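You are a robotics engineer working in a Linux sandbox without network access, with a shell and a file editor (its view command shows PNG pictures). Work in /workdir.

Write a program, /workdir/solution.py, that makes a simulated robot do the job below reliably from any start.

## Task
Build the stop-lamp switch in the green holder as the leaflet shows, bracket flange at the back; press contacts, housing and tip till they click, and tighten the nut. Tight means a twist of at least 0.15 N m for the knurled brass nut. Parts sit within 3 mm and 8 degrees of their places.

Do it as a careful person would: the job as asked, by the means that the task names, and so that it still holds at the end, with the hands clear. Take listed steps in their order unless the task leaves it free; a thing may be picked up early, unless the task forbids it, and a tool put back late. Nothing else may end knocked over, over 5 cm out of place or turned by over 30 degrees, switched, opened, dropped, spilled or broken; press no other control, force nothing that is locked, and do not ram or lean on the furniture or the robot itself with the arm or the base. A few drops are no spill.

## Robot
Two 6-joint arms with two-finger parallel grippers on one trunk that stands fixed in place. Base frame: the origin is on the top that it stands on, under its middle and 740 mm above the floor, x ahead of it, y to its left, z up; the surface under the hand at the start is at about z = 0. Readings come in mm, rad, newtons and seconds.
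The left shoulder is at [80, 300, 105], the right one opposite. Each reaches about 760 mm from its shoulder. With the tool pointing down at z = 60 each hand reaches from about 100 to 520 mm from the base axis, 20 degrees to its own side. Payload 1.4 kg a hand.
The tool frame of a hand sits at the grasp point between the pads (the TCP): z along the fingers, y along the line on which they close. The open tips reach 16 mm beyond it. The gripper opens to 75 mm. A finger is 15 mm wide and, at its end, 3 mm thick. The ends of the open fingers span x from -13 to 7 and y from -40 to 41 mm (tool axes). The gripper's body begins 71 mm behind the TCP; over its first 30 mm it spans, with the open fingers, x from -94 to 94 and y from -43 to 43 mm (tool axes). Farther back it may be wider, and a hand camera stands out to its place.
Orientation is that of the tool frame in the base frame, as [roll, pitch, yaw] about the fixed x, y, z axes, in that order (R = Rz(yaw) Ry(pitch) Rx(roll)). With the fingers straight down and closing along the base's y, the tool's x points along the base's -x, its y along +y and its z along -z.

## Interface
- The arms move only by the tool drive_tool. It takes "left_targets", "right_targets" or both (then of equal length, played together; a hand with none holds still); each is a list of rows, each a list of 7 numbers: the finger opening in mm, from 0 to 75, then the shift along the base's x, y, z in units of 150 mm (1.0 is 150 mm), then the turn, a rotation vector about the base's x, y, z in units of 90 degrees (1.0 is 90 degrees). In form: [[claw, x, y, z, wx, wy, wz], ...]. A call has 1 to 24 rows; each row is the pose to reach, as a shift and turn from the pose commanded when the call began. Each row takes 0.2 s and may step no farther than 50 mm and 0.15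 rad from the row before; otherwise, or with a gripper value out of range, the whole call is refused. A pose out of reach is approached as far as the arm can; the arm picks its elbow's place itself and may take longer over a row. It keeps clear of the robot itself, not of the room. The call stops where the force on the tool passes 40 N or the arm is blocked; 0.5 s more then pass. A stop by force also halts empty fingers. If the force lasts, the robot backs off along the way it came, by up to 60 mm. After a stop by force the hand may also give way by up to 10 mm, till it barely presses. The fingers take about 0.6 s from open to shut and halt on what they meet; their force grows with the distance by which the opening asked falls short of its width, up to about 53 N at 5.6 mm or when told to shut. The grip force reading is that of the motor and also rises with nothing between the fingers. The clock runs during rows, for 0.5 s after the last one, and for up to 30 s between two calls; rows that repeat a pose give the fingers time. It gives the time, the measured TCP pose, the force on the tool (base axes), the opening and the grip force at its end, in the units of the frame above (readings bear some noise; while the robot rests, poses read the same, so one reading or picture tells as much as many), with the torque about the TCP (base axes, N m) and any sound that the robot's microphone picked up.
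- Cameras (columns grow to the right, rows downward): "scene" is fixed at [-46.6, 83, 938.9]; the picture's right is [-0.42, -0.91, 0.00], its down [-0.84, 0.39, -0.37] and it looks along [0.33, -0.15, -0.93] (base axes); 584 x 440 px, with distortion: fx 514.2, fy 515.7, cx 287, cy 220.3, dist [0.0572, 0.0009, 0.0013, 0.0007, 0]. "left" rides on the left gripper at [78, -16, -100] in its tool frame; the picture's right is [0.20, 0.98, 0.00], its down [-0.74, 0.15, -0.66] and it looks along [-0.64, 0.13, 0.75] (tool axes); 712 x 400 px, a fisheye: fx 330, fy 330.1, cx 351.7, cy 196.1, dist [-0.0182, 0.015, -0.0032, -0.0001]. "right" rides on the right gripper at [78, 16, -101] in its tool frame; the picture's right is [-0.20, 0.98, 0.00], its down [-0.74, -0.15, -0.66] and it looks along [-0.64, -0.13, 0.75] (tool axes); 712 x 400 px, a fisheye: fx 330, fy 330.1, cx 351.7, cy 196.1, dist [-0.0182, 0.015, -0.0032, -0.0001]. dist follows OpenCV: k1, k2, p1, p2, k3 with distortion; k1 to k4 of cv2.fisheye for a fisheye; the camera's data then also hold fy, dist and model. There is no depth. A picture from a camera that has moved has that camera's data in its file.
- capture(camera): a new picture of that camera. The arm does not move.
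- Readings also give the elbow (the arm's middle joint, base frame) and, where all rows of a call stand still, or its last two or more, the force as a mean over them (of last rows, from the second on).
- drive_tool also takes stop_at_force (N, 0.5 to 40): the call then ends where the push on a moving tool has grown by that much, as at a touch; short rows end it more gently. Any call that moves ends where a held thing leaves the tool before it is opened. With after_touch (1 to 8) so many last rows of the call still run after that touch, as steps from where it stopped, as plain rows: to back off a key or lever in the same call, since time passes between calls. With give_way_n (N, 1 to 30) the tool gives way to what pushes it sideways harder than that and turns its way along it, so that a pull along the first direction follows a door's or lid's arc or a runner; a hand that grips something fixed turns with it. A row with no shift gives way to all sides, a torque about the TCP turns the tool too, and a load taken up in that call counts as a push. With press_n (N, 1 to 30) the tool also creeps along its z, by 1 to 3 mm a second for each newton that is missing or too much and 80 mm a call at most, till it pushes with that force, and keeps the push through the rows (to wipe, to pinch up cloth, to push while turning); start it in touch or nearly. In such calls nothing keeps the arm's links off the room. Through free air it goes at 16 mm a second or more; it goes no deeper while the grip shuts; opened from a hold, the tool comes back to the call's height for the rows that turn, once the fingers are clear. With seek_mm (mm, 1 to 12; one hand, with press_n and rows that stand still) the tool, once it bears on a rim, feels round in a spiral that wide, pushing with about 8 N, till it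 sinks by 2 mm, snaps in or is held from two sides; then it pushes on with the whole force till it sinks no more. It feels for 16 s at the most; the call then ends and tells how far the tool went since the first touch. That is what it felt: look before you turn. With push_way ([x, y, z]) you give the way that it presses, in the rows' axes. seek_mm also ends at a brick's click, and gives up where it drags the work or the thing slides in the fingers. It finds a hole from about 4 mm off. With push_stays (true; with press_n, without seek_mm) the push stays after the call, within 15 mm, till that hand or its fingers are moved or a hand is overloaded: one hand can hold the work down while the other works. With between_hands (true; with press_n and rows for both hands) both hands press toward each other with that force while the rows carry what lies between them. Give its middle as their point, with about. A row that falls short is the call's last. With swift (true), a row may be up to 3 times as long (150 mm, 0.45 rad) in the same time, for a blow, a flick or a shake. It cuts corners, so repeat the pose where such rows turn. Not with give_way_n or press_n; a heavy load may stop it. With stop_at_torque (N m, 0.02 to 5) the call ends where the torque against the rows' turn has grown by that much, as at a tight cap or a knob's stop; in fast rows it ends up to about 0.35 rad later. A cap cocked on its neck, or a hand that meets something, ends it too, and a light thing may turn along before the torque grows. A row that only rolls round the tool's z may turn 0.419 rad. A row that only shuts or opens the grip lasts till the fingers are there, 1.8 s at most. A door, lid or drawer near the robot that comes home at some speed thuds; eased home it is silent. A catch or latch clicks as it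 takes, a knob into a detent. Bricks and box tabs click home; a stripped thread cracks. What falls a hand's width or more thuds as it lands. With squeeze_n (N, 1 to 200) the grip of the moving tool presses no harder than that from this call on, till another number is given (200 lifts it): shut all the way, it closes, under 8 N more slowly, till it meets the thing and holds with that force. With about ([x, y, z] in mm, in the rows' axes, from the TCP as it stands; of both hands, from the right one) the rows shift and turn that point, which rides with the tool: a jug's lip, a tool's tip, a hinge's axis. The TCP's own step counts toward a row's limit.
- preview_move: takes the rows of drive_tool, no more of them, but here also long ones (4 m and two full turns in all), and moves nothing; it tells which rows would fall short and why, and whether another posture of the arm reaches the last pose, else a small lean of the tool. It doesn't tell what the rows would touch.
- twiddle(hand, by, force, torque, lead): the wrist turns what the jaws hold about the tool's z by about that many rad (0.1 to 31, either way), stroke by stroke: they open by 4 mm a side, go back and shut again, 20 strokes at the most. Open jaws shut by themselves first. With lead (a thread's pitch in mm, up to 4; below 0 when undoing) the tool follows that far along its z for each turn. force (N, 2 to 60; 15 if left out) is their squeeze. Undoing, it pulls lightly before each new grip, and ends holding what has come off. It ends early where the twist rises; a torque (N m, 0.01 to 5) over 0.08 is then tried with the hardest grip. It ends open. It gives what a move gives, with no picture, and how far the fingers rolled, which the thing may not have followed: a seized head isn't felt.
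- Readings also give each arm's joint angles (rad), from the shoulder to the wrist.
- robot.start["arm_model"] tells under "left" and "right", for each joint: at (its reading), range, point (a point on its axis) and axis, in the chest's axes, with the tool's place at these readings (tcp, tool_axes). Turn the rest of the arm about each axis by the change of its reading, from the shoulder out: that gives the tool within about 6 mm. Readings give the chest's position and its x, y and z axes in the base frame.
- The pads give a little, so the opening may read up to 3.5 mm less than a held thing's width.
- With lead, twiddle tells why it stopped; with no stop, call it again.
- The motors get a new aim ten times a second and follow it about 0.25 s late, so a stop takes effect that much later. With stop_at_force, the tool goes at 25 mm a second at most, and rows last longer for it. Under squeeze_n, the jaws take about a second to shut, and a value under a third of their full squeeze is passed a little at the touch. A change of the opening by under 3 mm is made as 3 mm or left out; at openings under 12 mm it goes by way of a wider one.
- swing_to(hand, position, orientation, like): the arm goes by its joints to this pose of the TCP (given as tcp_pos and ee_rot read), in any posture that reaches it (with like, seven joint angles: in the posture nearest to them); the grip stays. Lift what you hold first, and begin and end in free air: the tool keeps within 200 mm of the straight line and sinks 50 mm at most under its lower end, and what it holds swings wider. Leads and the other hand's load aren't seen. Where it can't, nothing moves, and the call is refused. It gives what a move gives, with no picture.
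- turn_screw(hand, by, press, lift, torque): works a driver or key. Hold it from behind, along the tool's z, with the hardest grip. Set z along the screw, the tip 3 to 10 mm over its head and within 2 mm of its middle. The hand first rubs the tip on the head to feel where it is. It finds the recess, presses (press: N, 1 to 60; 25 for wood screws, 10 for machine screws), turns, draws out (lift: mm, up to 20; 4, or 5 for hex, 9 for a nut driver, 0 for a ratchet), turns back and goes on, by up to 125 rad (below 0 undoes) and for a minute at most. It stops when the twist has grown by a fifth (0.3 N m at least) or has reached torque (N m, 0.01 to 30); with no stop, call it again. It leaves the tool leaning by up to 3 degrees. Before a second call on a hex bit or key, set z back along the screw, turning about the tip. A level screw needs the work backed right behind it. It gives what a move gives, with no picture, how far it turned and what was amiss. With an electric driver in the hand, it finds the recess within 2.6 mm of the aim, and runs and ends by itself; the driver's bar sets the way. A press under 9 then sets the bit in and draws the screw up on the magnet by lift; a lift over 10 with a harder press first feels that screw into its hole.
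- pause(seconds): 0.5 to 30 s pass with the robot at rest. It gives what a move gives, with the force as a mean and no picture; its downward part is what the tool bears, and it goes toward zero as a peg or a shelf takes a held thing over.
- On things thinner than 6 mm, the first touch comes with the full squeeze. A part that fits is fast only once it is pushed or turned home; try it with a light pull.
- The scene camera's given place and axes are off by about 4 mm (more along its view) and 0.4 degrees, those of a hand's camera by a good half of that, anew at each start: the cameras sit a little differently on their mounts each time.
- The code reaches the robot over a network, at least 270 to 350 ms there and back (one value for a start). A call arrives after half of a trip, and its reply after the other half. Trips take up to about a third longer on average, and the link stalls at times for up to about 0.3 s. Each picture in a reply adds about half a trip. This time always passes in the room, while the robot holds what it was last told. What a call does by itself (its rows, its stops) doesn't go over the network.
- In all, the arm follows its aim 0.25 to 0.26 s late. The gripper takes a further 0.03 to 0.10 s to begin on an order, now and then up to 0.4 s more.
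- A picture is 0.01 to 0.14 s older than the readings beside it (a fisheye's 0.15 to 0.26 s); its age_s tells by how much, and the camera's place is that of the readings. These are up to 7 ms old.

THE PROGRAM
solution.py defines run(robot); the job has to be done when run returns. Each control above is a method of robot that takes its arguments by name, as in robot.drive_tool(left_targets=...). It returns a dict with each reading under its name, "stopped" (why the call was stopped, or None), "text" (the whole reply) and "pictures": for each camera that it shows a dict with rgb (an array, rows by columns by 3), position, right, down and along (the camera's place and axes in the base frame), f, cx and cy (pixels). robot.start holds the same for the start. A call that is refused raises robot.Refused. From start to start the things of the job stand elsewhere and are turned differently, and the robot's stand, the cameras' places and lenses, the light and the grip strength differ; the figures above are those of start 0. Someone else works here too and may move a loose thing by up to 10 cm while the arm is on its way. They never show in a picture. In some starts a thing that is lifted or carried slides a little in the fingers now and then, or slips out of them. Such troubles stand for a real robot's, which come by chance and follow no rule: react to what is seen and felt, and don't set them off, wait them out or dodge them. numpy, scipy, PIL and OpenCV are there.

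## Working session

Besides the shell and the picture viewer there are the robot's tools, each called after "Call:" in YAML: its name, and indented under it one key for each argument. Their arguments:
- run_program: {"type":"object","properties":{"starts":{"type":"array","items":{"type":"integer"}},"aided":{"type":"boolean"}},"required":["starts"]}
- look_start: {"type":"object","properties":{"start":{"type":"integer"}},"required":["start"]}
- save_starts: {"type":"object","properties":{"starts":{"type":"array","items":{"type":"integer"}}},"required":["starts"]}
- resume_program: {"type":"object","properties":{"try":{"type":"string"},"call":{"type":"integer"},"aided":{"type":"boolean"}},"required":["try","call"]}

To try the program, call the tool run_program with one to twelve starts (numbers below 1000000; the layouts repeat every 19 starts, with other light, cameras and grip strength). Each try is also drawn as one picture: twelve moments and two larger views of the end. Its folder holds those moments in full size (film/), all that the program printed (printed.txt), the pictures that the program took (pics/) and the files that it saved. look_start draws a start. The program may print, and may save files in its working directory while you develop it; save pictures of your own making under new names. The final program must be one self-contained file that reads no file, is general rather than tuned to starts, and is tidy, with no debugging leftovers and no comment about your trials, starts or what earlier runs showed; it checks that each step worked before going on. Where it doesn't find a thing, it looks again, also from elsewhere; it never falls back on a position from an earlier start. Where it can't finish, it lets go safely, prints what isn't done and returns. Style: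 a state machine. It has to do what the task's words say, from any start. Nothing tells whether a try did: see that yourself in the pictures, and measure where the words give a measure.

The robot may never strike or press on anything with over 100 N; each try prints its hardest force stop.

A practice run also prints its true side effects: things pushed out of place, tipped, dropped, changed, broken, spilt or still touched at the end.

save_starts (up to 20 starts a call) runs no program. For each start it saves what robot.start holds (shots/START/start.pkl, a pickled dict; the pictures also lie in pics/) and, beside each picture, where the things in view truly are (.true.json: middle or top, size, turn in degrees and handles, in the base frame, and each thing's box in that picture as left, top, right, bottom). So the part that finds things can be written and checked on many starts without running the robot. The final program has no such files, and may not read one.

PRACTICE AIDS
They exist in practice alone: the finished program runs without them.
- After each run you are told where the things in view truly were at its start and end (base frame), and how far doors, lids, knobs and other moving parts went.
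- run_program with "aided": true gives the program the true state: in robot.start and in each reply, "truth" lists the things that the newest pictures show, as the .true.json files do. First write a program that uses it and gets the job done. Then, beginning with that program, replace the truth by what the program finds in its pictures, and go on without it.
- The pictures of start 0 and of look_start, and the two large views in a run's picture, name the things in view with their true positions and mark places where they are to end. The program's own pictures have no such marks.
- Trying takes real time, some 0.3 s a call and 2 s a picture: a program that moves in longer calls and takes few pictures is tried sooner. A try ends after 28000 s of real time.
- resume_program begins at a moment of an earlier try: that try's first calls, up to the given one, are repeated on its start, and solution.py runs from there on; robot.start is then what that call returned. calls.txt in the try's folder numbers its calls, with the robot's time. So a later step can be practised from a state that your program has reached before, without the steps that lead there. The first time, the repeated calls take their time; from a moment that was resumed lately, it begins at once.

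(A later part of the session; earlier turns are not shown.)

Call:
run_program:
  starts: [20,21,22,24,26,29,30,31,33]
  aided: true

```text
start 20: the program ran to its end; ended at 1545 s after 775 calls; force stops 0; side effects: none; picture: runs/033_start20/film.png
truly, at the start (base frame, mm): white terminal base middle [363.0, -43.0, 14.0], turned 69.0 degrees; steel spring middle [358.0, 44.0, 7.0], turned 178.0 degrees; yellow slider middle [410.0, 160.0, 8.0], turned -40.0 degrees; black plunger middle [309.0, -36.0, 28.0], turned -43.0 degrees; pedal bracket middle [106.0, -115.0, 2.0], turned 40.0 degrees; steel washer middle [270.0, -228.0, 6.0], turned -99.0 degrees; brass contact middle [263.0, 97.0, 20.0], turned -90.0 degrees; brass contact middle [263.0, 59.0, 20.0], turned -90.0 degrees; blue switch housing middle [247.0, -88.0, 26.0], turned -145.0 degrees; knurled brass nut middle [326.0, -176.0, 5.0], turned 153.0 degrees; red rubber tip middle [317.0, -325.0, 6.0], turned 109.0 degrees; fifth switch plunger middle [405.0, 286.0, 31.0], slid to 0.0 (shut 0.0, open 8.0); white door switch middle [402.0, 287.0, 8.0], turned -20.0 degrees; sixth switch plunger middle [406.0, 225.0, 31.0], slid to 0.0 (shut 0.0, open 8.0); third switch plunger middle [325.0, 286.0, 31.0], slid to 0.0 (shut 0.0, open 8.0); white door switch middle [402.0, 224.0, 8.0], turned 7.0 degrees
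truly, at the end (base frame, mm): white terminal base middle [363.0, -43.0, 14.0], turned 69.0 degrees; steel spring middle [370.0, 37.0, 4.0], turned 51.0 degrees; yellow slider middle [222.0, -208.0, 8.0], turned -31.0 degrees; black plunger middle [309.0, -36.0, 28.0], turned -43.0 degrees; pedal bracket middle [106.0, -115.0, 2.0], turned 40.0 degrees; steel washer middle [270.0, -228.0, 6.0], turned -99.0 degrees; brass contact middle [268.0, -52.0, 5.0], turned 45.0 degrees; brass contact middle [263.0, 59.0, 20.0], turned -89.0 degrees; blue switch housing middle [247.0, -88.0, 26.0], turned -145.0 degrees; knurled brass nut middle [326.0, -176.0, 5.0], turned 153.0 degrees; red rubber tip middle [317.0, -325.0, 6.0], turned 109.0 degrees; first switch plunger middle [246.0, 289.0, 31.0], slid to 0.0 (shut 0.0, open 8.0); white door switch middle [242.0, 289.0, 8.0], turned 13.0 degrees; third switch plunger middle [325.0, 286.0, 31.0], slid to 0.0 (shut 0.0, open 8.0); white door switch middle [322.0, 287.0, 8.0], turned -20.0 degrees; second switch plunger middle [246.0, 224.0, 31.0], slid to 0.0 (shut 0.0, open 8.0)
truly, parts that move: fifth switch plunger slides from 0 (shut) to 8 (open) mm: 0 at the start, 0 to 0 on the way, 0 at the end; sixth switch plunger slides from 0 (shut) to 8 (open) mm: 0 at the start, 0 to 0 on the way, 0 at the end; third switch plunger slides from 0 (shut) to 8 (open) mm: 0 at the start, 0 to 0 on the way, 0 at the end; first switch plunger slides from 0 (shut) to 8 (open) mm: 0 at the start, 0 to 0 on the way, 0 at the end; second switch plunger slides from 0 (shut) to 8 (open) mm: 0 at the start, 0 to 0 on the way, 0 at the end; fourth switch plunger slides from 0 (shut) to 8 (open) mm: 0 at the start, 0 to 0 on the way, 0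 at the end
Not done: left contact, base, right contact, spring, slider, plunger, housing, bracket, washer, nut, tip

start 21: the program ran to its end; ended at 1546 s after 743 calls; force stops 0; side effects: none; picture: runs/033_start21/film.png
truly, at the start (base frame, mm): white terminal base middle [392.0, -111.0, 14.0], turned 80.0 degrees; steel spring middle [425.0, 156.0, 7.0], turned 83.0 degrees; yellow slider middle [355.0, -7.0, 8.0], turned -172.0 degrees; black plunger middle [351.0, 110.0, 20.0], turned -56.0 degrees; pedal bracket middle [211.0, -85.0, 2.0], turned 139.0 degrees; steel washer middle [267.0, -226.0, 6.0], turned -91.0 degrees; brass contact middle [263.0, 97.0, 20.0], turned -90.0 degrees; brass contact middle [263.0, 59.0, 20.0], turned -90.0 degrees; blue switch housing middle [260.0, -80.0, 26.0], turned 94.0 degrees; knurled brass nut middle [333.0, -313.0, 5.0], turned 168.0 degrees; red rubber tip middle [154.0, -129.0, 6.0], turned -37.0 degrees; fifth switch plunger middle [405.0, 286.0, 31.0], slid to 0.0 (shut 0.0, open 8.0); white door switch middle [402.0, 287.0, 8.0], turned -20.0 degrees; sixth switch plunger middle [406.0, 225.0, 31.0], slid to 0.0 (shut 0.0, open 8.0); third switch plunger middle [325.0, 286.0, 31.0], slid to 0.0 (shut 0.0, open 8.0); white door switch middle [402.0, 224.0, 8.0], turned 7.0 degrees
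truly, at the end (base frame, mm): white terminal base middle [392.0, -111.0, 14.0], turned 80.0 degrees; steel spring middle [189.0, 93.0, 4.0], turned -24.0 degrees; yellow slider middle [355.0, -7.0, 8.0], turned -172.0 degrees; black plunger middle [351.0, 110.0, 20.0], turned -56.0 degrees; pedal bracket middle [211.0, -85.0, 2.0], turned 139.0 degrees; steel washer middle [267.0, -226.0, 6.0], turned -91.0 degrees; brass contact middle [120.0, -40.0, 1.0], turned -21.0 degrees; brass contact middle [263.0, 59.0, 20.0], turned -90.0 degrees; blue switch housing middle [260.0, -80.0, 26.0], turned 94.0 degrees; knurled brass nut middle [333.0, -313.0, 5.0], turned 168.0 degrees; red rubber tip middle [154.0, -129.0, 6.0], turned -37.0 degrees; first switch plunger middle [246.0, 289.0, 31.0], slid to 0.0 (shut 0.0, open 8.0); white door switch middle [242.0, 289.0, 8.0], turned 13.0 degrees; third switch plunger middle [325.0, 286.0, 31.0], slid to 0.0 (shut 0.0, open 8.0); white door switch middle [322.0, 287.0, 8.0], turned -20.0 degrees; second switch plunger middle [246.0, 224.0, 31.0], slid to 0.0 (shut 0.0, open 8.0)
truly, parts that move: fifth switch plunger slides from 0 (shut) to 8 (open) mm: 0 at the start, 0 to 0 on the way, 0 at the end; sixth switch plunger slides from 0 (shut) to 8 (open) mm: 0 at the start, 0 to 0 on the way, 0 at the end; third switch plunger slides from 0 (shut) to 8 (open) mm: 0 at the start, 0 to 0 on the way, 0 at the end; first switch plunger slides from 0 (shut) to 8 (open) mm: 0 at the start, 0 to 0 on the way, 0 at the end; second switch plunger slides from 0 (shut) to 8 (open) mm: 0 at the start, 0 to 0 on the way, 0 at the end; fourth switch plunger slides from 0 (shut) to 8 (open) mm: 0 at the start, 0 to 0 on the way, 0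 at the end
left contact: the fingers didn't close on it as planned
spring: it isn't where it was
Not done: spring, base, right contact, left contact, slider, plunger, housing, bracket, washer, nut, tip

start 22: the program ran to its end; ended at 1530 s after 776 calls; force stops 0; side effects: none; picture: runs/033_start22/film.png
truly, at the start (base frame, mm): white terminal base middle [186.0, -186.0, 14.0], turned -16.0 degrees; steel spring middle [255.0, -49.0, 7.0], turned -43.0 degrees; yellow slider middle [213.0, 143.0, 8.0], turned 58.0 degrees; black plunger middle [409.0, -145.0, 20.0], turned -74.0 degrees; pedal bracket middle [321.0, 13.0, 2.0], turned -171.0 degrees; steel washer middle [261.0, -227.0, 6.0], turned -88.0 degrees; brass contact middle [263.0, 97.0, 20.0], turned -90.0 degrees; brass contact middle [263.0, 59.0, 20.0], turned -90.0 degrees; blue switch housing middle [390.0, 104.0, 26.0], turned -85.0 degrees; knurled brass nut middle [314.0, -338.0, 5.0], turned 99.0 degrees; red rubber tip middle [334.0, 101.0, 6.0], turned 12.0 degrees; fifth switch plunger middle [405.0, 286.0, 31.0], slid to 0.0 (shut 0.0, open 8.0); white door switch middle [402.0, 287.0, 8.0], turned -20.0 degrees; sixth switch plunger middle [406.0, 225.0, 31.0], slid to 0.0 (shut 0.0, open 8.0); third switch plunger middle [325.0, 286.0, 31.0], slid to 0.0 (shut 0.0, open 8.0); white door switch middle [402.0, 224.0, 8.0], turned 7.0 degrees
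truly, at the end (base frame, mm): white terminal base middle [299.0, -308.0, 11.0], turned -94.0 degrees; steel spring middle [208.0, -28.0, 7.0], turned -42.0 degrees; yellow slider middle [213.0, 143.0, 8.0], turned 58.0 degrees; black plunger middle [430.0, -132.0, 5.0], turned -57.0 degrees; pedal bracket middle [325.0, 14.0, 2.0], turned 178.0 degrees; steel washer middle [172.0, -90.0, 1.0], turned -23.0 degrees; brass contact middle [263.0, 97.0, 20.0], turned -90.0 degrees; brass contact middle [263.0, 59.0, 20.0], turned -90.0 degrees; blue switch housing middle [390.0, 104.0, 26.0], turned -84.0 degrees; knurled brass nut middle [314.0, -338.0, 5.0], turned 99.0 degrees; red rubber tip middle [334.0, 101.0, 6.0], turned 12.0 degrees; first switch plunger middle [246.0, 289.0, 31.0], slid to 0.0 (shut 0.0, open 8.0); white door switch middle [242.0, 289.0, 8.0], turned 13.0 degrees; white door switch middle [322.0, 287.0, 8.0], turned -20.0 degrees; second switch plunger middle [246.0, 224.0, 31.0], slid to 0.0 (shut 0.0, open 8.0); white door switch middle [242.0, 224.0, 8.0], turned 1.0 degrees
truly, parts that move: fifth switch plunger slides from 0 (shut) to 8 (open) mm: 0 at the start, 0 to 0 on the way, 0 at the end; sixth switch plunger slides from 0 (shut) to 8 (open) mm: 0 at the start, 0 to 0 on the way, 0 at the end; third switch plunger slides from 0 (shut) to 8 (open) mm: 0 at the start, 0 to 0 on the way, 0 at the end; first switch plunger slides from 0 (shut) to 8 (open) mm: 0 at the start, 0 to 0 on the way, 0 at the end; second switch plunger slides from 0 (shut) to 8 (open) mm: 0 at the start, 0 to 0 on the way, 0 at the end; fourth switch plunger slides from 0 (shut) to 8 (open) mm: 0 at the start, 0 to 0 on the way, 0 at the end
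washer: the fingers didn't close on it as planned
Not done: washer, base, right contact, left contact, spring, slider, plunger, housing, bracket, nut, tip

start 24: the program ran to its end; ended at 1292 s after 590 calls; force stops 0; side effects: none; picture: runs/033_start24/film.png
truly, at the start (base frame, mm): white terminal base middle [337.0, -140.0, 14.0], turned 148.0 degrees; steel spring middle [325.0, 17.0, 7.0], turned -159.0 degrees; yellow slider middle [308.0, -311.0, 8.0], turned 25.0 degrees; black plunger middle [331.0, -229.0, 20.0], turned -83.0 degrees; pedal bracket middle [240.0, -131.0, 2.0], turned -159.0 degrees; steel washer middle [261.0, -213.0, 6.0], turned -82.0 degrees; blue switch housing middle [192.0, 2.0, 26.0], turned 12.0 degrees; knurled brass nut middle [378.0, -209.0, 5.0], turned -85.0 degrees; red rubber tip middle [385.0, -381.0, 6.0], turned -154.0 degrees; fifth switch plunger middle [405.0, 286.0, 31.0], slid to 0.0 (shut 0.0, open 8.0); white door switch middle [402.0, 287.0, 8.0], turned -20.0 degrees; sixth switch plunger middle [406.0, 225.0, 31.0], slid to 0.0 (shut 0.0, open 8.0); third switch plunger middle [325.0, 286.0, 31.0], slid to 0.0 (shut 0.0, open 8.0); white door switch middle [402.0, 224.0, 8.0], turned 7.0 degrees; white door switch middle [322.0, 287.0, 8.0], turned -20.0 degrees; fourth switch plunger middle [326.0, 224.0, 31.0], slid to 0.0 (shut 0.0, open 8.0)
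truly, at the end (base frame, mm): white terminal base middle [338.0, -140.0, 14.0], turned 149.0 degrees; steel spring middle [325.0, 17.0, 7.0], turned -159.0 degrees; yellow slider middle [308.0, -311.0, 8.0], turned 25.0 degrees; black plunger middle [128.0, -115.0, 5.0], turned -132.0 degrees; pedal bracket middle [242.0, -128.0, 2.0], turned -161.0 degrees; steel washer middle [150.0, -105.0, 1.0], turned 101.0 degrees; brass contact middle [263.0, 59.0, 20.0], turned -90.0 degrees; blue switch housing middle [192.0, 2.0, 26.0], turned 12.0 degrees; knurled brass nut middle [378.0, -209.0, 5.0], turned -85.0 degrees; red rubber tip middle [385.0, -381.0, 6.0], turned -154.0 degrees; first switch plunger middle [246.0, 289.0, 31.0], slid to 0.0 (shut 0.0, open 8.0); white door switch middle [242.0, 289.0, 8.0], turned 13.0 degrees; third switch plunger middle [325.0, 286.0, 31.0], slid to 0.0 (shut 0.0, open 8.0); white door switch middle [322.0, 287.0, 8.0], turned -20.0 degrees; second switch plunger middle [246.0, 224.0, 31.0], slid to 0.0 (shut 0.0, open 8.0); white door switch middle [242.0, 224.0, 8.0], turned 1.0 degrees
truly, parts that move: fifth switch plunger slides from 0 (shut) to 8 (open) mm: 0 at the start, 0 to 0 on the way, 0 at the end; sixth switch plunger slides from 0 (shut) to 8 (open) mm: 0 at the start, 0 to 0 on the way, 0 at the end; third switch plunger slides from 0 (shut) to 8 (open) mm: 0 at the start, 0 to 0 on the way, 0 at the end; fourth switch plunger slides from 0 (shut) to 8 (open) mm: 0 at the start, 0 to 0 on the way, 0 at the end; first switch plunger slides from 0 (shut) to 8 (open) mm: 0 at the start, 0 to 0 on the way, 0 at the end; second switch plunger slides from 0 (shut) to 8 (open) mm: 0 at the start, 0 to 0 on the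 way, 0 at the end
washer: stopped in row 11 (right hand): the held thing left the tool; the commanded pose is now the measured one
plunger: it isn't where it was
plunger: the fingers can't get down beside it
plunger: the way there is blocked
plunger: the way there is blocked
plunger: the way there is blocked
plunger: the way there is blocked
plunger: the way there is blocked
plunger: the way there is blocked
plunger: the way there is blocked
plunger: the way there is blocked
plunger: the way there is blocked
plunger: the way there is blocked
Not done: plunger, base, right contact, left contact, spring, slider, housing, bracket, washer, nut, tip

start 26: the program ran to its end; ended at 1524 s after 738 calls; force stops 0; side effects: none; picture: runs/033_start26/film.png
truly, at the start (base frame, mm): white terminal base middle [137.0, 34.0, 14.0], turned 5.0 degrees; steel spring middle [370.0, -63.0, 7.0], turned -131.0 degrees; yellow slider middle [363.0, 79.0, 8.0], turned 59.0 degrees; black plunger middle [247.0, 180.0, 20.0], turned -62.0 degrees; pedal bracket middle [165.0, -180.0, 2.0], turned 136.0 degrees; steel washer middle [264.0, -210.0, 6.0], turned -87.0 degrees; brass contact middle [263.0, 97.0, 20.0], turned -90.0 degrees; brass contact middle [263.0, 59.0, 20.0], turned -90.0 degrees; blue switch housing middle [246.0, -88.0, 26.0], turned 48.0 degrees; knurled brass nut middle [332.0, -282.0, 5.0], turned -93.0 degrees; red rubber tip middle [340.0, 12.0, 6.0], turned 91.0 degrees; fifth switch plunger middle [405.0, 286.0, 31.0], slid to 0.0 (shut 0.0, open 8.0); white door switch middle [402.0, 287.0, 8.0], turned -20.0 degrees; sixth switch plunger middle [406.0, 225.0, 31.0], slid to 0.0 (shut 0.0, open 8.0); third switch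 plunger middle [325.0, 286.0, 31.0], slid to 0.0 (shut 0.0, open 8.0); white door switch middle [402.0, 224.0, 8.0], turned 7.0 degrees
truly, at the end (base frame, mm): white terminal base middle [135.0, 31.0, 14.0], turned 5.0 degrees; steel spring middle [370.0, -63.0, 7.0], turned -131.0 degrees; yellow slider middle [363.0, 79.0, 8.0], turned 59.0 degrees; black plunger middle [247.0, 180.0, 20.0], turned -62.0 degrees; pedal bracket middle [165.0, -180.0, 2.0], turned 136.0 degrees; steel washer middle [264.0, -210.0, 6.0], turned -87.0 degrees; brass contact middle [263.0, 97.0, 20.0], turned -90.0 degrees; brass contact middle [263.0, 59.0, 20.0], turned -90.0 degrees; blue switch housing middle [68.0, -34.0, 14.0], turned 133.0 degrees; knurled brass nut middle [332.0, -282.0, 5.0], turned -93.0 degrees; red rubber tip middle [300.0, 58.0, 7.0], turned 19.0 degrees; white door switch middle [242.0, 289.0, 8.0], turned 13.0 degrees; third switch plunger middle [325.0, 286.0, 31.0], slid to 0.0 (shut 0.0, open 8.0); white door switch middle [322.0, 287.0, 8.0], turned -20.0 degrees; white door switch middle [242.0, 224.0, 8.0], turned 1.0 degrees; fifth switch plunger middle [405.0, 286.0, 31.0], slid to 0.0 (shut 0.0, open 8.0)
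truly, parts that move: fifth switch plunger slides from 0 (shut) to 8 (open) mm: 0 at the start, 0 to 0 on the way, 0 at the end; sixth switch plunger slides from 0 (shut) to 8 (open) mm: 0 at the start, 0 to 0 on the way, 0 at the end; third switch plunger slides from 0 (shut) to 8 (open) mm: 0 at the start, 0 to 0 on the way, 0 at the end; first switch plunger slides from 0 (shut) to 8 (open) mm: 0 at the start, 0 to 0 on the way, 0 at the end; second switch plunger slides from 0 (shut) to 8 (open) mm: 0 at the start, 0 to 0 on the way, 0 at the end; fourth switch plunger slides from 0 (shut) to 8 (open) mm: 0 at the start, 0 to 0 on the way, 0 at the end
Not done: tip, base, right contact, left contact, spring, slider, plunger, housing, bracket, washer, nut

start 29: the program ran to its end; ended at 1532 s after 741 calls; force stops 3, the hardest at 47 N; side effects: none; picture: runs/033_start29/film.png
truly, at the start (base frame, mm): white terminal base middle [137.0, -133.0, 14.0], turned -171.0 degrees; yellow slider middle [149.0, 71.0, 8.0], turned 91.0 degrees; black plunger middle [405.0, -180.0, 20.0], turned -51.0 degrees; pedal bracket middle [319.0, -175.0, 2.0], turned -159.0 degrees; steel washer middle [263.0, -247.0, 18.0], turned -90.0 degrees; blue switch housing middle [170.0, -219.0, 26.0], turned 40.0 degrees; knurled brass nut middle [228.0, -126.0, 5.0], turned 160.0 degrees; red rubber tip middle [334.0, -249.0, 6.0], turned -4.0 degrees; fifth switch plunger middle [405.0, 286.0, 31.0], slid to 0.0 (shut 0.0, open 8.0); white door switch middle [402.0, 287.0, 8.0], turned -20.0 degrees; sixth switch plunger middle [406.0, 225.0, 31.0], slid to 0.0 (shut 0.0, open 8.0); third switch plunger middle [325.0, 286.0, 31.0], slid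 to 0.0 (shut 0.0, open 8.0); white door switch middle [402.0, 224.0, 8.0], turned 7.0 degrees; white door switch middle [322.0, 287.0, 8.0], turned -20.0 degrees; fourth switch plunger middle [326.0, 224.0, 31.0], slid to 0.0 (shut 0.0, open 8.0); white door switch middle [322.0, 224.0, 8.0], turned -4.0 degrees
truly, at the end (base frame, mm): white terminal base middle [137.0, -133.0, 14.0], turned -171.0 degrees; steel spring middle [229.0, -41.0, 7.0], turned -87.0 degrees; yellow slider middle [149.0, 71.0, 8.0], turned 91.0 degrees; black plunger middle [405.0, -180.0, 20.0], turned -51.0 degrees; pedal bracket middle [344.0, -22.0, 2.0], turned -102.0 degrees; steel washer middle [263.0, -246.0, 18.0], turned -90.0 degrees; brass contact middle [263.0, 59.0, 20.0], turned -90.0 degrees; blue switch housing middle [170.0, -219.0, 26.0], turned 40.0 degrees; knurled brass nut middle [320.0, -19.0, 8.0], turned 88.0 degrees; red rubber tip middle [334.0, -249.0, 6.0], turned -4.0 degrees; first switch plunger middle [246.0, 289.0, 31.0], slid to 0.0 (shut 0.0, open 8.0); white door switch middle [242.0, 289.0, 8.0], turned 13.0 degrees; third switch plunger middle [325.0, 286.0, 31.0], slid to 0.0 (shut 0.0, open 8.0); white door switch middle [322.0, 287.0, 8.0], turned -20.0 degrees; second switch plunger middle [246.0, 224.0, 31.0], slid to 0.0 (shut 0.0, open 8.0); white door switch middle [242.0, 224.0, 8.0], turned 1.0 degrees
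truly, parts that move: fifth switch plunger slides from 0 (shut) to 8 (open) mm: 0 at the start, 0 to 0 on the way, 0 at the end; sixth switch plunger slides from 0 (shut) to 8 (open) mm: 0 at the start, 0 to 0 on the way, 0 at the end; third switch plunger slides from 0 (shut) to 8 (open) mm: 0 at the start, 0 to 0 on the way, 0 at the end; fourth switch plunger slides from 0 (shut) to 8 (open) mm: 0 at the start, 0 to 0 on the way, 0 at the end; first switch plunger slides from 0 (shut) to 8 (open) mm: 0 at the start, 0 to 0 on the way, 0 at the end; second switch plunger slides from 0 (shut) to 8 (open) mm: 0 at the start, 0 to 0 on the way, 0 at the end
bracket: no grip fits
bracket: stopped in row 5 (right hand): the force on the tool passed its limit at 45 N (the readings are from after the stop); the commanded pose is now the measured one
bracket: stopped in row 2 (right hand): the force on the tool passed its limit at 47 N (the readings are from after the stop); the commanded pose is now the measured one
bracket: stopped in row 13 (right hand): the force on the tool passed its limit at 40 N (the readings are from after the stop); the commanded pose is now the measured one
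Not done: nut, base, right contact, left contact, spring, slider, plunger, housing, bracket, washer, tip

start 30: the program ran to its end; ended at 1542 s after 724 calls; force stops 0; side effects: none; picture: runs/033_start30/film.png
truly, at the start (base frame, mm): white terminal base middle [179.0, -35.0, 14.0], turned -57.0 degrees; steel spring middle [414.0, -33.0, 7.0], turned -129.0 degrees; yellow slider middle [177.0, 38.0, 8.0], turned 74.0 degrees; black plunger middle [376.0, 64.0, 20.0], turned -97.0 degrees; pedal bracket middle [118.0, -135.0, 2.0], turned -79.0 degrees; steel washer middle [263.0, -247.0, 18.0], turned -90.0 degrees; brass contact middle [263.0, 97.0, 20.0], turned -90.0 degrees; brass contact middle [263.0, 59.0, 20.0], turned -90.0 degrees; blue switch housing middle [346.0, -16.0, 26.0], turned 93.0 degrees; knurled brass nut middle [407.0, -72.0, 5.0], turned 40.0 degrees; red rubber tip middle [354.0, -215.0, 6.0], turned 30.0 degrees; fifth switch plunger middle [405.0, 286.0, 31.0], slid to 0.0 (shut 0.0, open 8.0); white door switch middle [402.0, 287.0, 8.0], turned -20.0 degrees; sixth switch plunger middle [406.0, 225.0, 31.0], slid to 0.0 (shut 0.0, open 8.0); third switch plunger middle [325.0, 286.0, 31.0], slid to 0.0 (shut 0.0, open 8.0); white door switch middle [402.0, 224.0, 8.0], turned 7.0 degrees
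truly, at the end (base frame, mm): white terminal base middle [137.0, 108.0, 13.0], turned 94.0 degrees; steel spring middle [231.0, -64.0, 4.0], turned -20.0 degrees; yellow slider middle [177.0, 37.0, 8.0], turned 74.0 degrees; black plunger middle [357.0, 51.0, 5.0], turned -48.0 degrees; pedal bracket middle [118.0, -135.0, 2.0], turned -79.0 degrees; steel washer middle [263.0, -247.0, 18.0], turned -90.0 degrees; brass contact middle [263.0, 97.0, 20.0], turned -90.0 degrees; brass contact middle [263.0, 59.0, 20.0], turned -90.0 degrees; blue switch housing middle [346.0, -16.0, 26.0], turned 93.0 degrees; knurled brass nut middle [407.0, -72.0, 5.0], turned 40.0 degrees; red rubber tip middle [354.0, -215.0, 6.0], turned 30.0 degrees; fourth switch plunger middle [326.0, 224.0, 31.0], slid to 0.0 (shut 0.0, open 8.0); white door switch middle [322.0, 224.0, 8.0], turned -4.0 degrees; white door switch middle [402.0, 224.0, 8.0], turned 7.0 degrees; leaflet middle [557.0, 430.0, 133.0], turned -90.0 degrees; leaflet middle [556.0, -73.0, 133.0], turned -87.0 degrees
truly, parts that move: fifth switch plunger slides from 0 (shut) to 8 (open) mm: 0 at the start, 0 to 0 on the way, 0 at the end; sixth switch plunger slides from 0 (shut) to 8 (open) mm: 0 at the start, 0 to 0 on the way, 0 at the end; third switch plunger slides from 0 (shut) to 8 (open) mm: 0 at the start, 0 to 0 on the way, 0 at the end; first switch plunger slides from 0 (shut) to 8 (open) mm: 0 at the start, 0 to 0 on the way, 0 at the end; second switch plunger slides from 0 (shut) to 8 (open) mm: 0 at the start, 0 to 0 on the way, 0 at the end; fourth switch plunger slides from 0 (shut) to 8 (open) mm: 0 at the start, 0 to 0 on the way, 0 at the end
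Not done: base, right contact, left contact, spring, slider, plunger, housing, bracket, washer, nut, tip

start 31: the program ran to its end; ended at 1573 s after 725 calls; force stops 0; side effects: none; picture: runs/033_start31/film.png
truly, at the start (base frame, mm): white terminal base middle [412.0, -338.0, 14.0], turned -111.0 degrees; steel spring middle [354.0, -29.0, 7.0], turned 130.0 degrees; yellow slider middle [321.0, -331.0, 8.0], turned 30.0 degrees; black plunger middle [231.0, 70.0, 20.0], turned 156.0 degrees; pedal bracket middle [187.0, -355.0, 2.0], turned 166.0 degrees; steel washer middle [266.0, -323.0, 6.0], turned -100.0 degrees; blue switch housing middle [200.0, -88.0, 26.0], turned 157.0 degrees; knurled brass nut middle [368.0, -225.0, 5.0], turned 160.0 degrees; red rubber tip middle [324.0, -67.0, 6.0], turned -127.0 degrees; fifth switch plunger middle [405.0, 186.0, 31.0], slid to 0.0 (shut 0.0, open 8.0); white door switch middle [402.0, 187.0, 8.0], turned -20.0 degrees; leaflet middle [557.0, 330.0, 133.0], turned -90.0 degrees; third switch plunger middle [325.0, 186.0, 31.0], slid to 0.0 (shut 0.0, open 8.0); white door switch middle [322.0, 187.0, 8.0], turned -20.0 degrees; leaflet middle [560.0, -181.0, 133.0], turned -94.0 degrees; sixth switch plunger middle [406.0, 125.0, 31.0], slid to 0.0 (shut 0.0, open 8.0)
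truly, at the end (base frame, mm): white terminal base middle [412.0, -338.0, 14.0], turned -111.0 degrees; steel spring middle [354.0, -29.0, 7.0], turned 130.0 degrees; yellow slider middle [321.0, -331.0, 8.0], turned 30.0 degrees; black plunger middle [231.0, 70.0, 20.0], turned 156.0 degrees; pedal bracket middle [337.0, -278.0, 11.0], turned 75.0 degrees; steel washer middle [257.0, -307.0, 6.0], turned -42.0 degrees; brass contact middle [263.0, -3.0, 20.0], turned -90.0 degrees; brass contact middle [263.0, -41.0, 20.0], turned -90.0 degrees; blue switch housing middle [200.0, -88.0, 26.0], turned 157.0 degrees; knurled brass nut middle [368.0, -225.0, 5.0], turned 160.0 degrees; red rubber tip middle [279.0, -542.0, 6.0], turned -2.0 degrees; first switch plunger middle [246.0, 189.0, 31.0], slid to 0.0 (shut 0.0, open 8.0); white door switch middle [242.0, 189.0, 8.0], turned 13.0 degrees; third switch plunger middle [325.0, 186.0, 31.0], slid to 0.0 (shut 0.0, open 8.0); white door switch middle [322.0, 187.0, 8.0], turned -20.0 degrees; fifth switch plunger middle [405.0, 186.0, 31.0], slid to 0.0 (shut 0.0, open 8.0)
truly, parts that move: fifth switch plunger slides from 0 (shut) to 8 (open) mm: 0 at the start, 0 to 0 on the way, 0 at the end; third switch plunger slides from 0 (shut) to 8 (open) mm: 0 at the start, 0 to 0 on the way, 0 at the end; sixth switch plunger slides from 0 (shut) to 8 (open) mm: 0 at the start, 0 to 0 on the way, 0 at the end; first switch plunger slides from 0 (shut) to 8 (open) mm: 0 at the start, 0 to 0 on the way, 0 at the end; second switch plunger slides from 0 (shut) to 8 (open) mm: 0 at the start, 0 to 0 on the way, 0 at the end; fourth switch plunger slides from 0 (shut) to 8 (open) mm: 0 at the start, 0 to 0 on the way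, 0 at the end
Not done: bracket, base, right contact, left contact, spring, slider, plunger, housing, washer, nut, tip

start 33: the program ran to its end; ended at 1611 s after 757 calls; force stops 0; side effects: none; picture: runs/033_start33/film.png
truly, at the start (base frame, mm): white terminal base middle [196.0, -19.0, 14.0], turned -27.0 degrees; steel spring middle [311.0, -238.0, 7.0], turned -58.0 degrees; yellow slider middle [368.0, -140.0, 8.0], turned -44.0 degrees; black plunger middle [222.0, -242.0, 20.0], turned 126.0 degrees; pedal bracket middle [266.0, -135.0, 4.0], turned 51.0 degrees; steel washer middle [270.0, -228.0, 6.0], turned -96.0 degrees; blue switch housing middle [365.0, -252.0, 26.0], turned 124.0 degrees; knurled brass nut middle [386.0, 9.0, 5.0], turned 6.0 degrees; red rubber tip middle [332.0, -170.0, 6.0], turned 63.0 degrees; fifth switch plunger middle [405.0, 286.0, 31.0], slid to 0.0 (shut 0.0, open 8.0); white door switch middle [402.0, 287.0, 8.0], turned -20.0 degrees; sixth switch plunger middle [406.0, 225.0, 31.0], slid to 0.0 (shut 0.0, open 8.0); third switch plunger middle [325.0, 286.0, 31.0], slid to 0.0 (shut 0.0, open 8.0); white door switch middle [402.0, 224.0, 8.0], turned 7.0 degrees; white door switch middle [322.0, 287.0, 8.0], turned -20.0 degrees; fourth switch plunger middle [326.0, 224.0, 31.0], slid to 0.0 (shut 0.0, open 8.0)
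truly, at the end (base frame, mm): white terminal base middle [186.0, -111.0, 13.0], turned -32.0 degrees; steel spring middle [308.0, -245.0, 7.0], turned -52.0 degrees; yellow slider middle [221.0, -140.0, 8.0], turned 115.0 degrees; black plunger middle [232.0, -207.0, 5.0], turned -29.0 degrees; pedal bracket middle [266.0, -136.0, 4.0], turned 51.0 degrees; steel washer middle [270.0, -228.0, 6.0], turned -96.0 degrees; brass contact middle [263.0, 59.0, 20.0], turned -90.0 degrees; blue switch housing middle [365.0, -252.0, 26.0], turned 124.0 degrees; knurled brass nut middle [386.0, 9.0, 5.0], turned 6.0 degrees; red rubber tip middle [333.0, -170.0, 6.0], turned 64.0 degrees; white door switch middle [242.0, 289.0, 8.0], turned 13.0 degrees; white door switch middle [322.0, 287.0, 8.0], turned -20.0 degrees; second switch plunger middle [246.0, 224.0, 31.0], slid to 0.0 (shut 0.0, open 8.0); white door switch middle [242.0, 224.0, 8.0], turned 1.0 degrees; fifth switch plunger middle [405.0, 286.0, 31.0], slid to 0.0 (shut 0.0, open 8.0); white door switch middle [322.0, 224.0, 8.0], turned -4.0 degrees
truly, parts that move: fifth switch plunger slides from 0 (shut) to 8 (open) mm: 0 at the start, 0 to 0 on the way, 0 at the end; sixth switch plunger slides from 0 (shut) to 8 (open) mm: 0 at the start, 0 to 0 on the way, 0 at the end; third switch plunger slides from 0 (shut) to 8 (open) mm: 0 at the start, 0 to 0 on the way, 0 at the end; fourth switch plunger slides from 0 (shut) to 8 (open) mm: 0 at the start, 0 to 0 on the way, 0 at the end; first switch plunger slides from 0 (shut) to 8 (open) mm: 0 at the start, 0 to 0 on the way, 0 at the end; second switch plunger slides from 0 (shut) to 8 (open) mm: 0 at the start, 0 to 0 on the way, 0 at the end
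plunger: it isn't where it was
slider: the fingers can't get down beside it
slider: the way there is blocked
slider: the way there is blocked
Not done: slider, base, right contact, left contact, spring, plunger, housing, bracket, washer, nut, tip
```

```bash
cd /workdir; for r in runs/033_start*; do echo "== $r $(grep FUZZ $r/log.txt | cut -c1-60)"; grep -E "CYCLE|TROUBLE|shove" $r/log.txt | sed -E 's/true.*//; s/CYCLE //; s/ tries / t/; s/ calls / c/' | cut -c1-75 | awk '{printf "%s | ", $0} END {print ""}' | sed -E 's/(\[[0-9]+\] TROUBLE take the way there is blocked \| ){3,}/...blocked... /g' | cut -c1-1100; done
```

```text
== runs/033_start20 [0] FUZZ 0 ('slider', 'left contact')
[82] ok slider 0 t0 c14  | [148] ok slider 1 t0.5 c64  | [202] ok slider 2 t0.5 c52  | [299] ok slider 3 t5.0 c95  | [326] ok slider 4 t0 c25  | [376] ok slider 5 t0.5 c48  | [424] ok slider 6 t0.5 c46  | [457] ok left contact 0 t0 c31  | [519] ok left contact 1 t0.5 c60  | [528] shove left <-26.9 203.8 18.0 t180 y141> [ 19.52 -47.12   0.  ] | [610] ok left contact 2 t1.5 c88  | [673] ok left contact 3 t0.5 c61  | [691] shove right <-1.0 -64.6 18.0 t180 y-152> [ 47.12 -19.52   0.  ] | [769] ok left contact 4 t1.5 c94  | 
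== runs/033_start21 [0] FUZZ 2 ('left contact', 'spring')
[85] ok left contact 0 t0 c18  | [154] ok left contact 1 t0.5 c67  | [162] shove right <-83.2 -192.2 18.0 t180 y103> [-19.52  47.12   0.  ] | [242] ok left contact 2 t1.5 c86  | [315] ok left contact 3 t0.5 c71  | [340] TROUBLE grasp the fingers didn't close on it as planned | [408] ok left contact 4 t1.5 c91  | [429] ok spring 0 t0 c19  | [579] ok spring 1 t1.0 c148  | [615] TROUBLE take it isn't where it was | [737] ok spring 2 t2.0 c156  | 
== runs/033_start22 [0] FUZZ 3 ('base', 'washer')
[82] ok base 0 t0 c14  | [91] shove right <-35.7 -233.2 18.0 t180 y-145> [-36.06 -36.06   0.  ] | [183] ok base 1 t2.0 c98  | [206] ok base 2 t0 c21  | [231] ok base 3 t0 c23  | [239] shove left <85.2 121.6 18.0 t180 y49> [ -0. -51.   0.] | [287] ok base 4 t1.0 c54  | [309] ok base 5 t0 c20  | [334] ok base 6 t0 c23  | [342] shove right <68.0 -29.3 18.0 t180 y-153> [ -0. -51.   0.] | [435] ok base 7 t2.0 c99  | [454] ok washer 0 t0 c17  | [482] ok washer 1 t0 c25  | [508] ok washer 2 t0 c24  | [543] ok washer 3 t0 c33  | [551] shove left <-41.2 -4.4 18.0 t180 y25> [-51.   0.   0.] | [595] ok washer 4 t1.0 c50  | [619] ok washer 5 t0 c22  | [658] ok washer 6 t0 c37  | [687] ok washer 7 t0 c27  | [711] ok washer 8 t0 c22  | [738] TROUBLE grasp the fingers didn't close on it as planned | [770] ok washer 9 t1.0 c57  | 
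== runs/033_start24 [0] FUZZ 8 ('washer', 'plunger')
[88] ok washer 0 t0 c20  | [110] ok washer 1 t0 c20  | [138] ok washer 2 t0 c26  | [162] ok washer 3 t0 c22  | [170] shove right <60.4 -65.7 18.0 t180 y-107> [11.86 28.64  0.  ] | [212] ok washer 4 t1.0 c48  | [213] TROUBLE align stopped in row 11 (right hand): the held thing left the | [240] ok washer 5 t2.0 c76  | [265] ok washer 6 t0 c23  | [304] ok washer 7 t0 c37  | [336] ok washer 8 t0 c30  | [364] ok washer 9 t0 c26  | [372] shove right <-41.2 -44.3 19.1 t165 y-91> [-19.52  47.12   0.  ] | [418] ok washer 10 t1.0 c52  | [457] ok plunger 0 t0 c37  | [465] shove left <-10.9 181.9 18.0 t180 y141> [ 28.64 -11.86   0.  ] | [468] TROUBLE shove it isn't where it was | [494] ok plunger 1 t1.0 c35  | [522] TROUBLE take the fingers can't get down beside it | [564] TROUBLE put_down the way there is blocked | [565] TROUBLE put_down the way there is blocked | [566] TROUBLE put_down the way there is blocked | [567] TROUBLE put_down the way there is blocked | [568] TROUBLE put_down the way there is blocked | [569] TROUBLE put_down the way there is blocked | [570] TROUBLE put_down the way the
== runs/033_start26 [0] FUZZ 6 ('housing', 'tip')
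[85] ok housing 0 t0 c17  | [145] ok housing 1 t0.5 c58  | [301] ok housing 2 t1.0 c154  | [309] shove left <-142.9 -70.9 19.1 t159 y51> [-51.   0.   0.] | [390] ok housing 3 t1.5 c87  | [392] shove right <37.6 98.2 18.0 t180 y-84> [-28.64 -11.86   0.  ] | [432] ok tip 0 t1.0 c40  | [441] shove left <112.0 177.1 18.0 t180 y62> [-36.06  36.06   0.  ] | [520] ok tip 1 t1.5 c85  | [582] ok tip 2 t0.5 c60  | [732] ok tip 3 t2.5 c148  | 
== runs/033_start29 [0] FUZZ 4 ('bracket', 'nut')
[106] ok bracket 0 t0.5 c38  | [137] ok bracket 1 t0 c29  | [160] ok bracket 2 t0 c21  | [170] TROUBLE shove no grip fits | [191] TROUBLE put_down stopped in row 5 (right hand): the force on the tool | [195] TROUBLE put_down stopped in row 2 (right hand): the force on the tool | [210] TROUBLE take stopped in row 13 (right hand): the force on the tool pa | [256] ok bracket 3 t5.0 c94  | [376] ok bracket 4 t1.0 c118  | [390] ok nut 0 t0 c12  | [411] ok nut 1 t0 c19  | [439] ok nut 2 t0 c26  | [461] ok nut 3 t0 c19  | [488] ok nut 4 t0 c25  | [496] shove right <-17.8 -172.3 18.0 t180 y-165> [19.52 47.12  0.  ] | [537] ok nut 5 t1.0 c47  | [561] ok nut 6 t0 c22  | [594] ok nut 7 t0 c31  | [602] shove right <-190.9 110.2 18.0 t180 y-103> [ -0. -51.   0.] | [646] ok nut 8 t1.0 c50  | [675] ok nut 9 t0 c26  | [703] ok nut 10 t0 c26  | [735] ok nut 11 t0 c30  | 
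== runs/033_start30 [0] FUZZ 7 ('spring', 'base')
[83] ok spring 0 t0 c16  | [182] ok spring 1 t1.0 c97  | [290] ok spring 2 t1.0 c106  | [313] ok spring 3 t0 c21  | [422] ok spring 4 t1.0 c107  | [441] ok base 0 t0 c17  | [557] ok base 1 t1.5 c114  | [579] ok base 2 t0 c20  | [628] ok base 3 t0.5 c47  | [718] ok base 4 t1.0 c88  | 
== runs/033_start31 [0] FUZZ 1 ('tip', 'bracket')
[81] ok tip 0 t0 c15  | [136] ok tip 1 t0.5 c53  | [165] ok tip 2 t1.0 c27  | [175] shove right <-167.2 155.9 18.0 t180 y-107> [-47.12 -19.52   0.  ] | [215] ok tip 3 t1.0 c48  | [419] ok tip 4 t7.0 c202  | [438] ok bracket 0 t0 c17  | [458] ok bracket 1 t0 c18  | [497] ok bracket 2 t0.5 c37  | [606] ok bracket 3 t1.5 c107  | [719] ok bracket 4 t1.0 c111  | 
== runs/033_start33 [0] FUZZ 5 ('plunger', 'slider')
[88] ok plunger 0 t0 c20  | [142] ok plunger 1 t0.5 c52  | [150] shove right <-12.8 -65.3 18.0 t180 y-153> [ -0. -51.   0.] | [220] ok plunger 2 t1.5 c76  | [245] ok plunger 3 t0 c23  | [294] TROUBLE take it isn't where it was | [329] ok plunger 4 t1.0 c82  | [378] ok plunger 5 t0.5 c47  | [396] ok slider 0 t0 c16  | [444] ok slider 1 t0.5 c46  | [452] shove right <9.6 -155.7 18.0 t180 y-83> [ -0. -51.   0.] | [511] TROUBLE take the fingers can't get down beside it | [562] ok slider 2 t3.0 c116  | [604] TROUBLE put_down the way there is blocked | [605] TROUBLE put_down the way there is blocked | [636] ok slider 3 t2.5 c72  | [697] ok slider 4 t0.5 c59  | [751] ok slider 5 t0.5 c52  | 
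```

```bash
cd /workdir && W=260 ./lg 033_start24 | grep -v EXTRA | awk -F'[][]' '$2>=515 && $2<=568' | grep -vE "^\[[0-9]+\] +(move|register|reg|weigh|take [0-9])" | cut -c1-330 | tail -32; ls runs/033_start24/ck | tail -30 | head -12 | tr '\n' ' '
```

```text
0566_plunger_put_down.pkl 0566_plunger_recover.pkl 0567_plunger_carry.pkl 0567_plunger_put_down.pkl 0567_plunger_recover.pkl 0568_plunger_carry.pkl 0568_plunger_put_down.pkl 0568_plunger_recover.pkl 0569_plunger_carry.pkl 0569_plunger_put_down.pkl 0569_plunger_recover.pkl 0570_plunger_carry.pkl cat: '/workdir/runs/033_start24_start*/log.txt': No such file or directory
```

```bash
cd /workdir && W=260 ./lg 033_start29 | grep -v EXTRA | awk -F'[][]' '$2>=160 && $2<=215' | grep -vE "^\[[0-9]+\] +(move|register|reg|take [0-9])" | cut -c1-300 | tail -50
```

```text
cat: '/workdir/runs/033_start29_start*/log.txt': No such file or directory
```

```bash
cd /workdir && cat > lr <<'EOF'
#!/bin/bash
# lr RUN_startN from to [width] : log slice without the move noise
awk -F'[][]' -v a=$2 -v b=$3 '$2>=a && $2<=b' /workdir/runs/$1/log.txt | grep -v EXTRA | grep -vE "^\[[0-9]+\] +(move|regist|reg |take [0-9]|mv )" | cut -c1-${4:-200}
EOF
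chmod +x lr; ./lr 033_start24 515 566 300 | tail -32; echo; ./lr 033_start29 160 215 250 | tail -48
```

```text
[522] TROUBLE take the fingers can't get down beside it
[522] == recover plunger t=1052 cpu=154 mem=288
[524] == audit plunger t=1057 cpu=154 mem=288
[524] == find plunger t=1057 cpu=154 mem=288
[527] locate plunger 7 [(0.7, '<-188.1 139.1 6.0 t95 y-93>'), (0.3, '<-35.6 -9.1 14.0 t95 y-176>'), (0.14, '<-54.6 95.1 14.8 t0 y0>')]
[533] inspect plunger 0.71 <-188.8 141.7 6.0 t95 y-94>
[533] FOUND plunger [104.  61.   4.] <-188.8 141.7 6.0 t95 y-94> true [110.0, 63.0, 4.0] t94 y87.0
[533] way 21.8 21891 138 {right <-188.8 141.7 6.0 t95 y82> c3.6 lean5 cl83 w6 o14 d0.0 tip[ 0.   2.5 24.2]} {right <-209.4 7.0 6.0 t95 y-127> c5.7 lean5 cl-126 w6 o10 d0.7 tip[ 0.   2.5 24.2]} {right <-209.4 7.0 6.0 t95 y-127> c5.9 lean42 cl-126 w6 o14 d0.0 tip[ 0.  -0.8 21.5]} {right <0.0 0.0 48.0 
[536] sight 0.76 [] True (1.4 -3.0 1.3 | -0.0 0.0 0.5)
[539] sight 0.81 [] False (-1.7 0.3 1.3 | -0.0 -0.2 0.3)
[545] sight 0.76 [] False (-1.5 0.3 -0.4 | 0.0 0.1 -0.1)
[562] shut 4.8 5.5 33.3
[564] weigh 1 0.81 0.94 32 (-0.2 0.0 -0.2 | 0.1 0.2 -0.6) 4.8
[564] carry {right <-209.4 7.0 6.0 t95 y-127> c5.7 lean5 cl-126 w6 o10 d0.7 tip[ 0.   2.5 24.2]}
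[564] == put_down plunger t=1151 cpu=166 mem=288
[564] TROUBLE put_down the way there is blocked
[564] == recover plunger t=1151 cpu=169 mem=288
[565] carry {right <-209.4 7.0 6.0 t95 y-127> c5.7 lean5 cl-126 w6 o10 d0.7 tip[ 0.   2.5 24.2]}
[565] == put_down plunger t=1156 cpu=169 mem=288
[565] TROUBLE put_down the way there is blocked
[565] == recover plunger t=1156 cpu=170 mem=288
[566] way 27.4 24250 387 {right <-192.5 -12.3 6.0 t95 y-147> c5.0 lean5 cl-146 w6 o10 d0.0 tip[ 0.2  1.9 24.6]} {right <-192.5 -12.3 6.0 t95 y33> c2.8 lean12 cl34 w6 o14 d0.0 tip[ 0.  -2.1 29.2]} {right <-65.1 -313.3 6.0 t95 y173> c6.8 lean12 cl174 w6 o10 d1.0 tip[ 0.  -2.1 29.2]} {right <-65.1 -313
[566] carry {right <-192.5 -12.3 6.0 t95 y-147> c5.0 lean5 cl-146 w6 o10 d0.0 tip[ 0.2  1.9 24.6]}
[566] == put_down plunger t=1160 cpu=176 mem=289
[566] TROUBLE put_down the way there is blocked
[566] == recover plunger t=1160 cpu=178 mem=289

[166] locate bracket 1 [(0.56, '<-72.7 -57.1 7.8 t34 y-153>')]
[170] leaning 0.52 0.7 <-74.1 -56.7 9.8 t35 y-147>
[170] inspect bracket 0.67 <-74.1 -56.7 9.8 t35 y-147>
[170] FOUND bracket [ 241. -140.   12.] <-74.1 -56.7 9.8 t35 y-147> true [238.0, -139.0, 3.0] t35 y119.0
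[170] TROUBLE shove no grip fits
[170] == recover bracket t=368 cpu=115 mem=293
[172] == audit bracket t=396 cpu=115 mem=293
[172] == find bracket t=396 cpu=115 mem=293
[174] locate bracket 1 [(0.63, '<-73.8 -56.2 7.8 t34 y-152>')]
[178] leaning 0.54 0.68 <-74.0 -56.7 9.8 t35 y-147>
[178] inspect bracket 0.65 <-74.0 -56.7 9.8 t35 y-147>
[178] FOUND bracket [ 241. -140.   12.] <-74.0 -56.7 9.8 t35 y-147> true [238.0, -139.0, 3.0] t35 y119.0
[178] way 12.1 108972 145 {right <-74.0 -56.7 9.8 t35 y-147> c0.4 lean12 cl119 w26 o35 d0.0 tip[17.   0.  -2.6]} {right <-9.3 -274.8 10.7 t50 y-100> c8.1 lean5 cl170 w26 o35 d0.0 tip[17.   0.  -2.6]} {right <-9.6 -276.6 7.8 t34 y-100> c2.2 lean34 cl-
[180] sight 0.85 [] True (-0.4 -0.0 0.5 | -0.1 -0.1 -0.0)
[182] sight 0.85 [] True (-0.1 -0.3 0.7 | 0.0 -0.1 -0.5)
[184] sight 0.83 [] True (-0.1 0.2 0.6 | 0.0 -0.0 0.6)
[186] shut 25.0 26 35.4
[188] weigh 1 0.83 0.95 134 (-0.4 0.2 -0.2 | -0.8 -0.3 -0.5) 25.0
[188] carry {right <-9.3 -274.8 10.7 t50 y-100> c8.1 lean5 cl170 w26 o35 d0.0 tip[17.   0.  -2.6]}
[188] == put_down bracket t=453 cpu=151 mem=344
[189] anchor right [-15.5   4.4  12.8 -30.  -35.3 -69.3] pper_force: 35.5
[190] weigh 1 0.85 0.72 134 (-0.1 -0.2 0.2 | 0.4 0.5 0.3) 25.0
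[191] STOPPED drive_tool stopped in row 5 (right hand): the force on the tool passed its limit at 45 N (the readings are from after the stop); the commanded pose is now the measured one
[191] TROUBLE put_down stopped in row 5 (right hand): the force on the tool passed its limit at 45 N (the readings are from after the stop); the commanded pose is now the measured one
[191] == recover bracket t=460 cpu=152 mem=344
[192] carry {right <-9.3 -274.8 10.7 t50 y-100> c8.1 lean5 cl170 w26 o35 d0.0 tip[17.   0.  -2.6]}
[192] == put_down bracket t=461 cpu=152 mem=344
[193] anchor right [-15.1   4.4   7.3 -17.8 -63.5 -78.4] [-0.033, -0.024, 0.0, 2.028, 1.166, 1.705, -1.323]
[194] weigh 1 0.87 0.73 134 (-0.0 0.0 0.1 | -0.0 0.1 -0.1) 25.0
[195] STOPPED drive_tool stopped in row 2 (right hand): the force on the tool passed its limit at 47 N (the readings are from after the stop); the commanded pose is now the measured one
[195] TROUBLE put_down stopped in row 2 (right hand): the force on the tool passed its limit at 47 N (the readings are from after the stop); the commanded pose is now the measured one
[195] == recover bracket t=464 cpu=152 mem=344
[196] way 14.6 108898 68 {right <-9.7 -293.9 7.8 t34 y100> c5.2 lean11 cl9 w26 o31 d0.0 tip[16.4 -0.1 -2.8]} {right <-9.7 -293.9 7.8 t34 y100> c0.8 lean4 cl-170 w26 o35 d0.0 tip[18.6  0.  -4.1]} {right <-19.9 -285.2 7.8 t34 y-0> c5.0 lean4 cl90 w26 o
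[196] carry {right <-9.7 -293.9 7.8 t34 y100> c5.2 lean11 cl9 w26 o31 d0.0 tip[16.4 -0.1 -2.8]}
[196] == put_down bracket t=466 cpu=158 mem=344
[199] weigh 1 0.8 0.95 134 (0.2 0.2 -0.4 | 0.1 -0.3 -0.0) 25.0
[208] == find bracket t=496 cpu=158 mem=344
[208] FOUND bracket [ 312. -364.   10.] <-9.7 -293.9 7.8 t34 y100> true [308.0, -368.0, 2.0] t34 y9.0
[208] way 9.7 19974 4 {right <-9.7 -293.9 7.8 t34 y100> c0.8 lean4 cl-170 w26 o35 d0.0 tip[18.6  0.  -4.1]} {right <-19.9 -285.2 7.8 t34 y-0> c5.0 lean4 cl90 w26 o31 d0.0 tip[18.6  0.  -4.1]} {right <-19.9 -285.2 7.8 t34 y-0> c2.2 lean34 cl90 w26 o35
[210] STOPPED drive_tool stopped in row 13 (right hand): the force on the tool passed its limit at 40 N (the readings are from after the stop); the commanded pose is now the measured one
[210] TROUBLE take stopped in row 13 (right hand): the force on the tool passed its limit at 40 N (the readings are from after the stop); the commanded pose is now the measured one
[210] == recover bracket t=506 cpu=159 mem=344
[212] == audit bracket t=509 cpu=159 mem=344
[212] == find bracket t=509 cpu=159 mem=344
[214] locate bracket 2 [(0.74, '<-7.9 -294.0 7.8 t34 y100>'), (0.15, '<4.4 -358.8 13.0 t90 y2>')]
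right_elbow: [174.1, -127.0, 291.0]
right_elbow: [206.9, -168.0, 300.9]
right joints allow a turn about the tool's z of: [2.793, -1.396]
```

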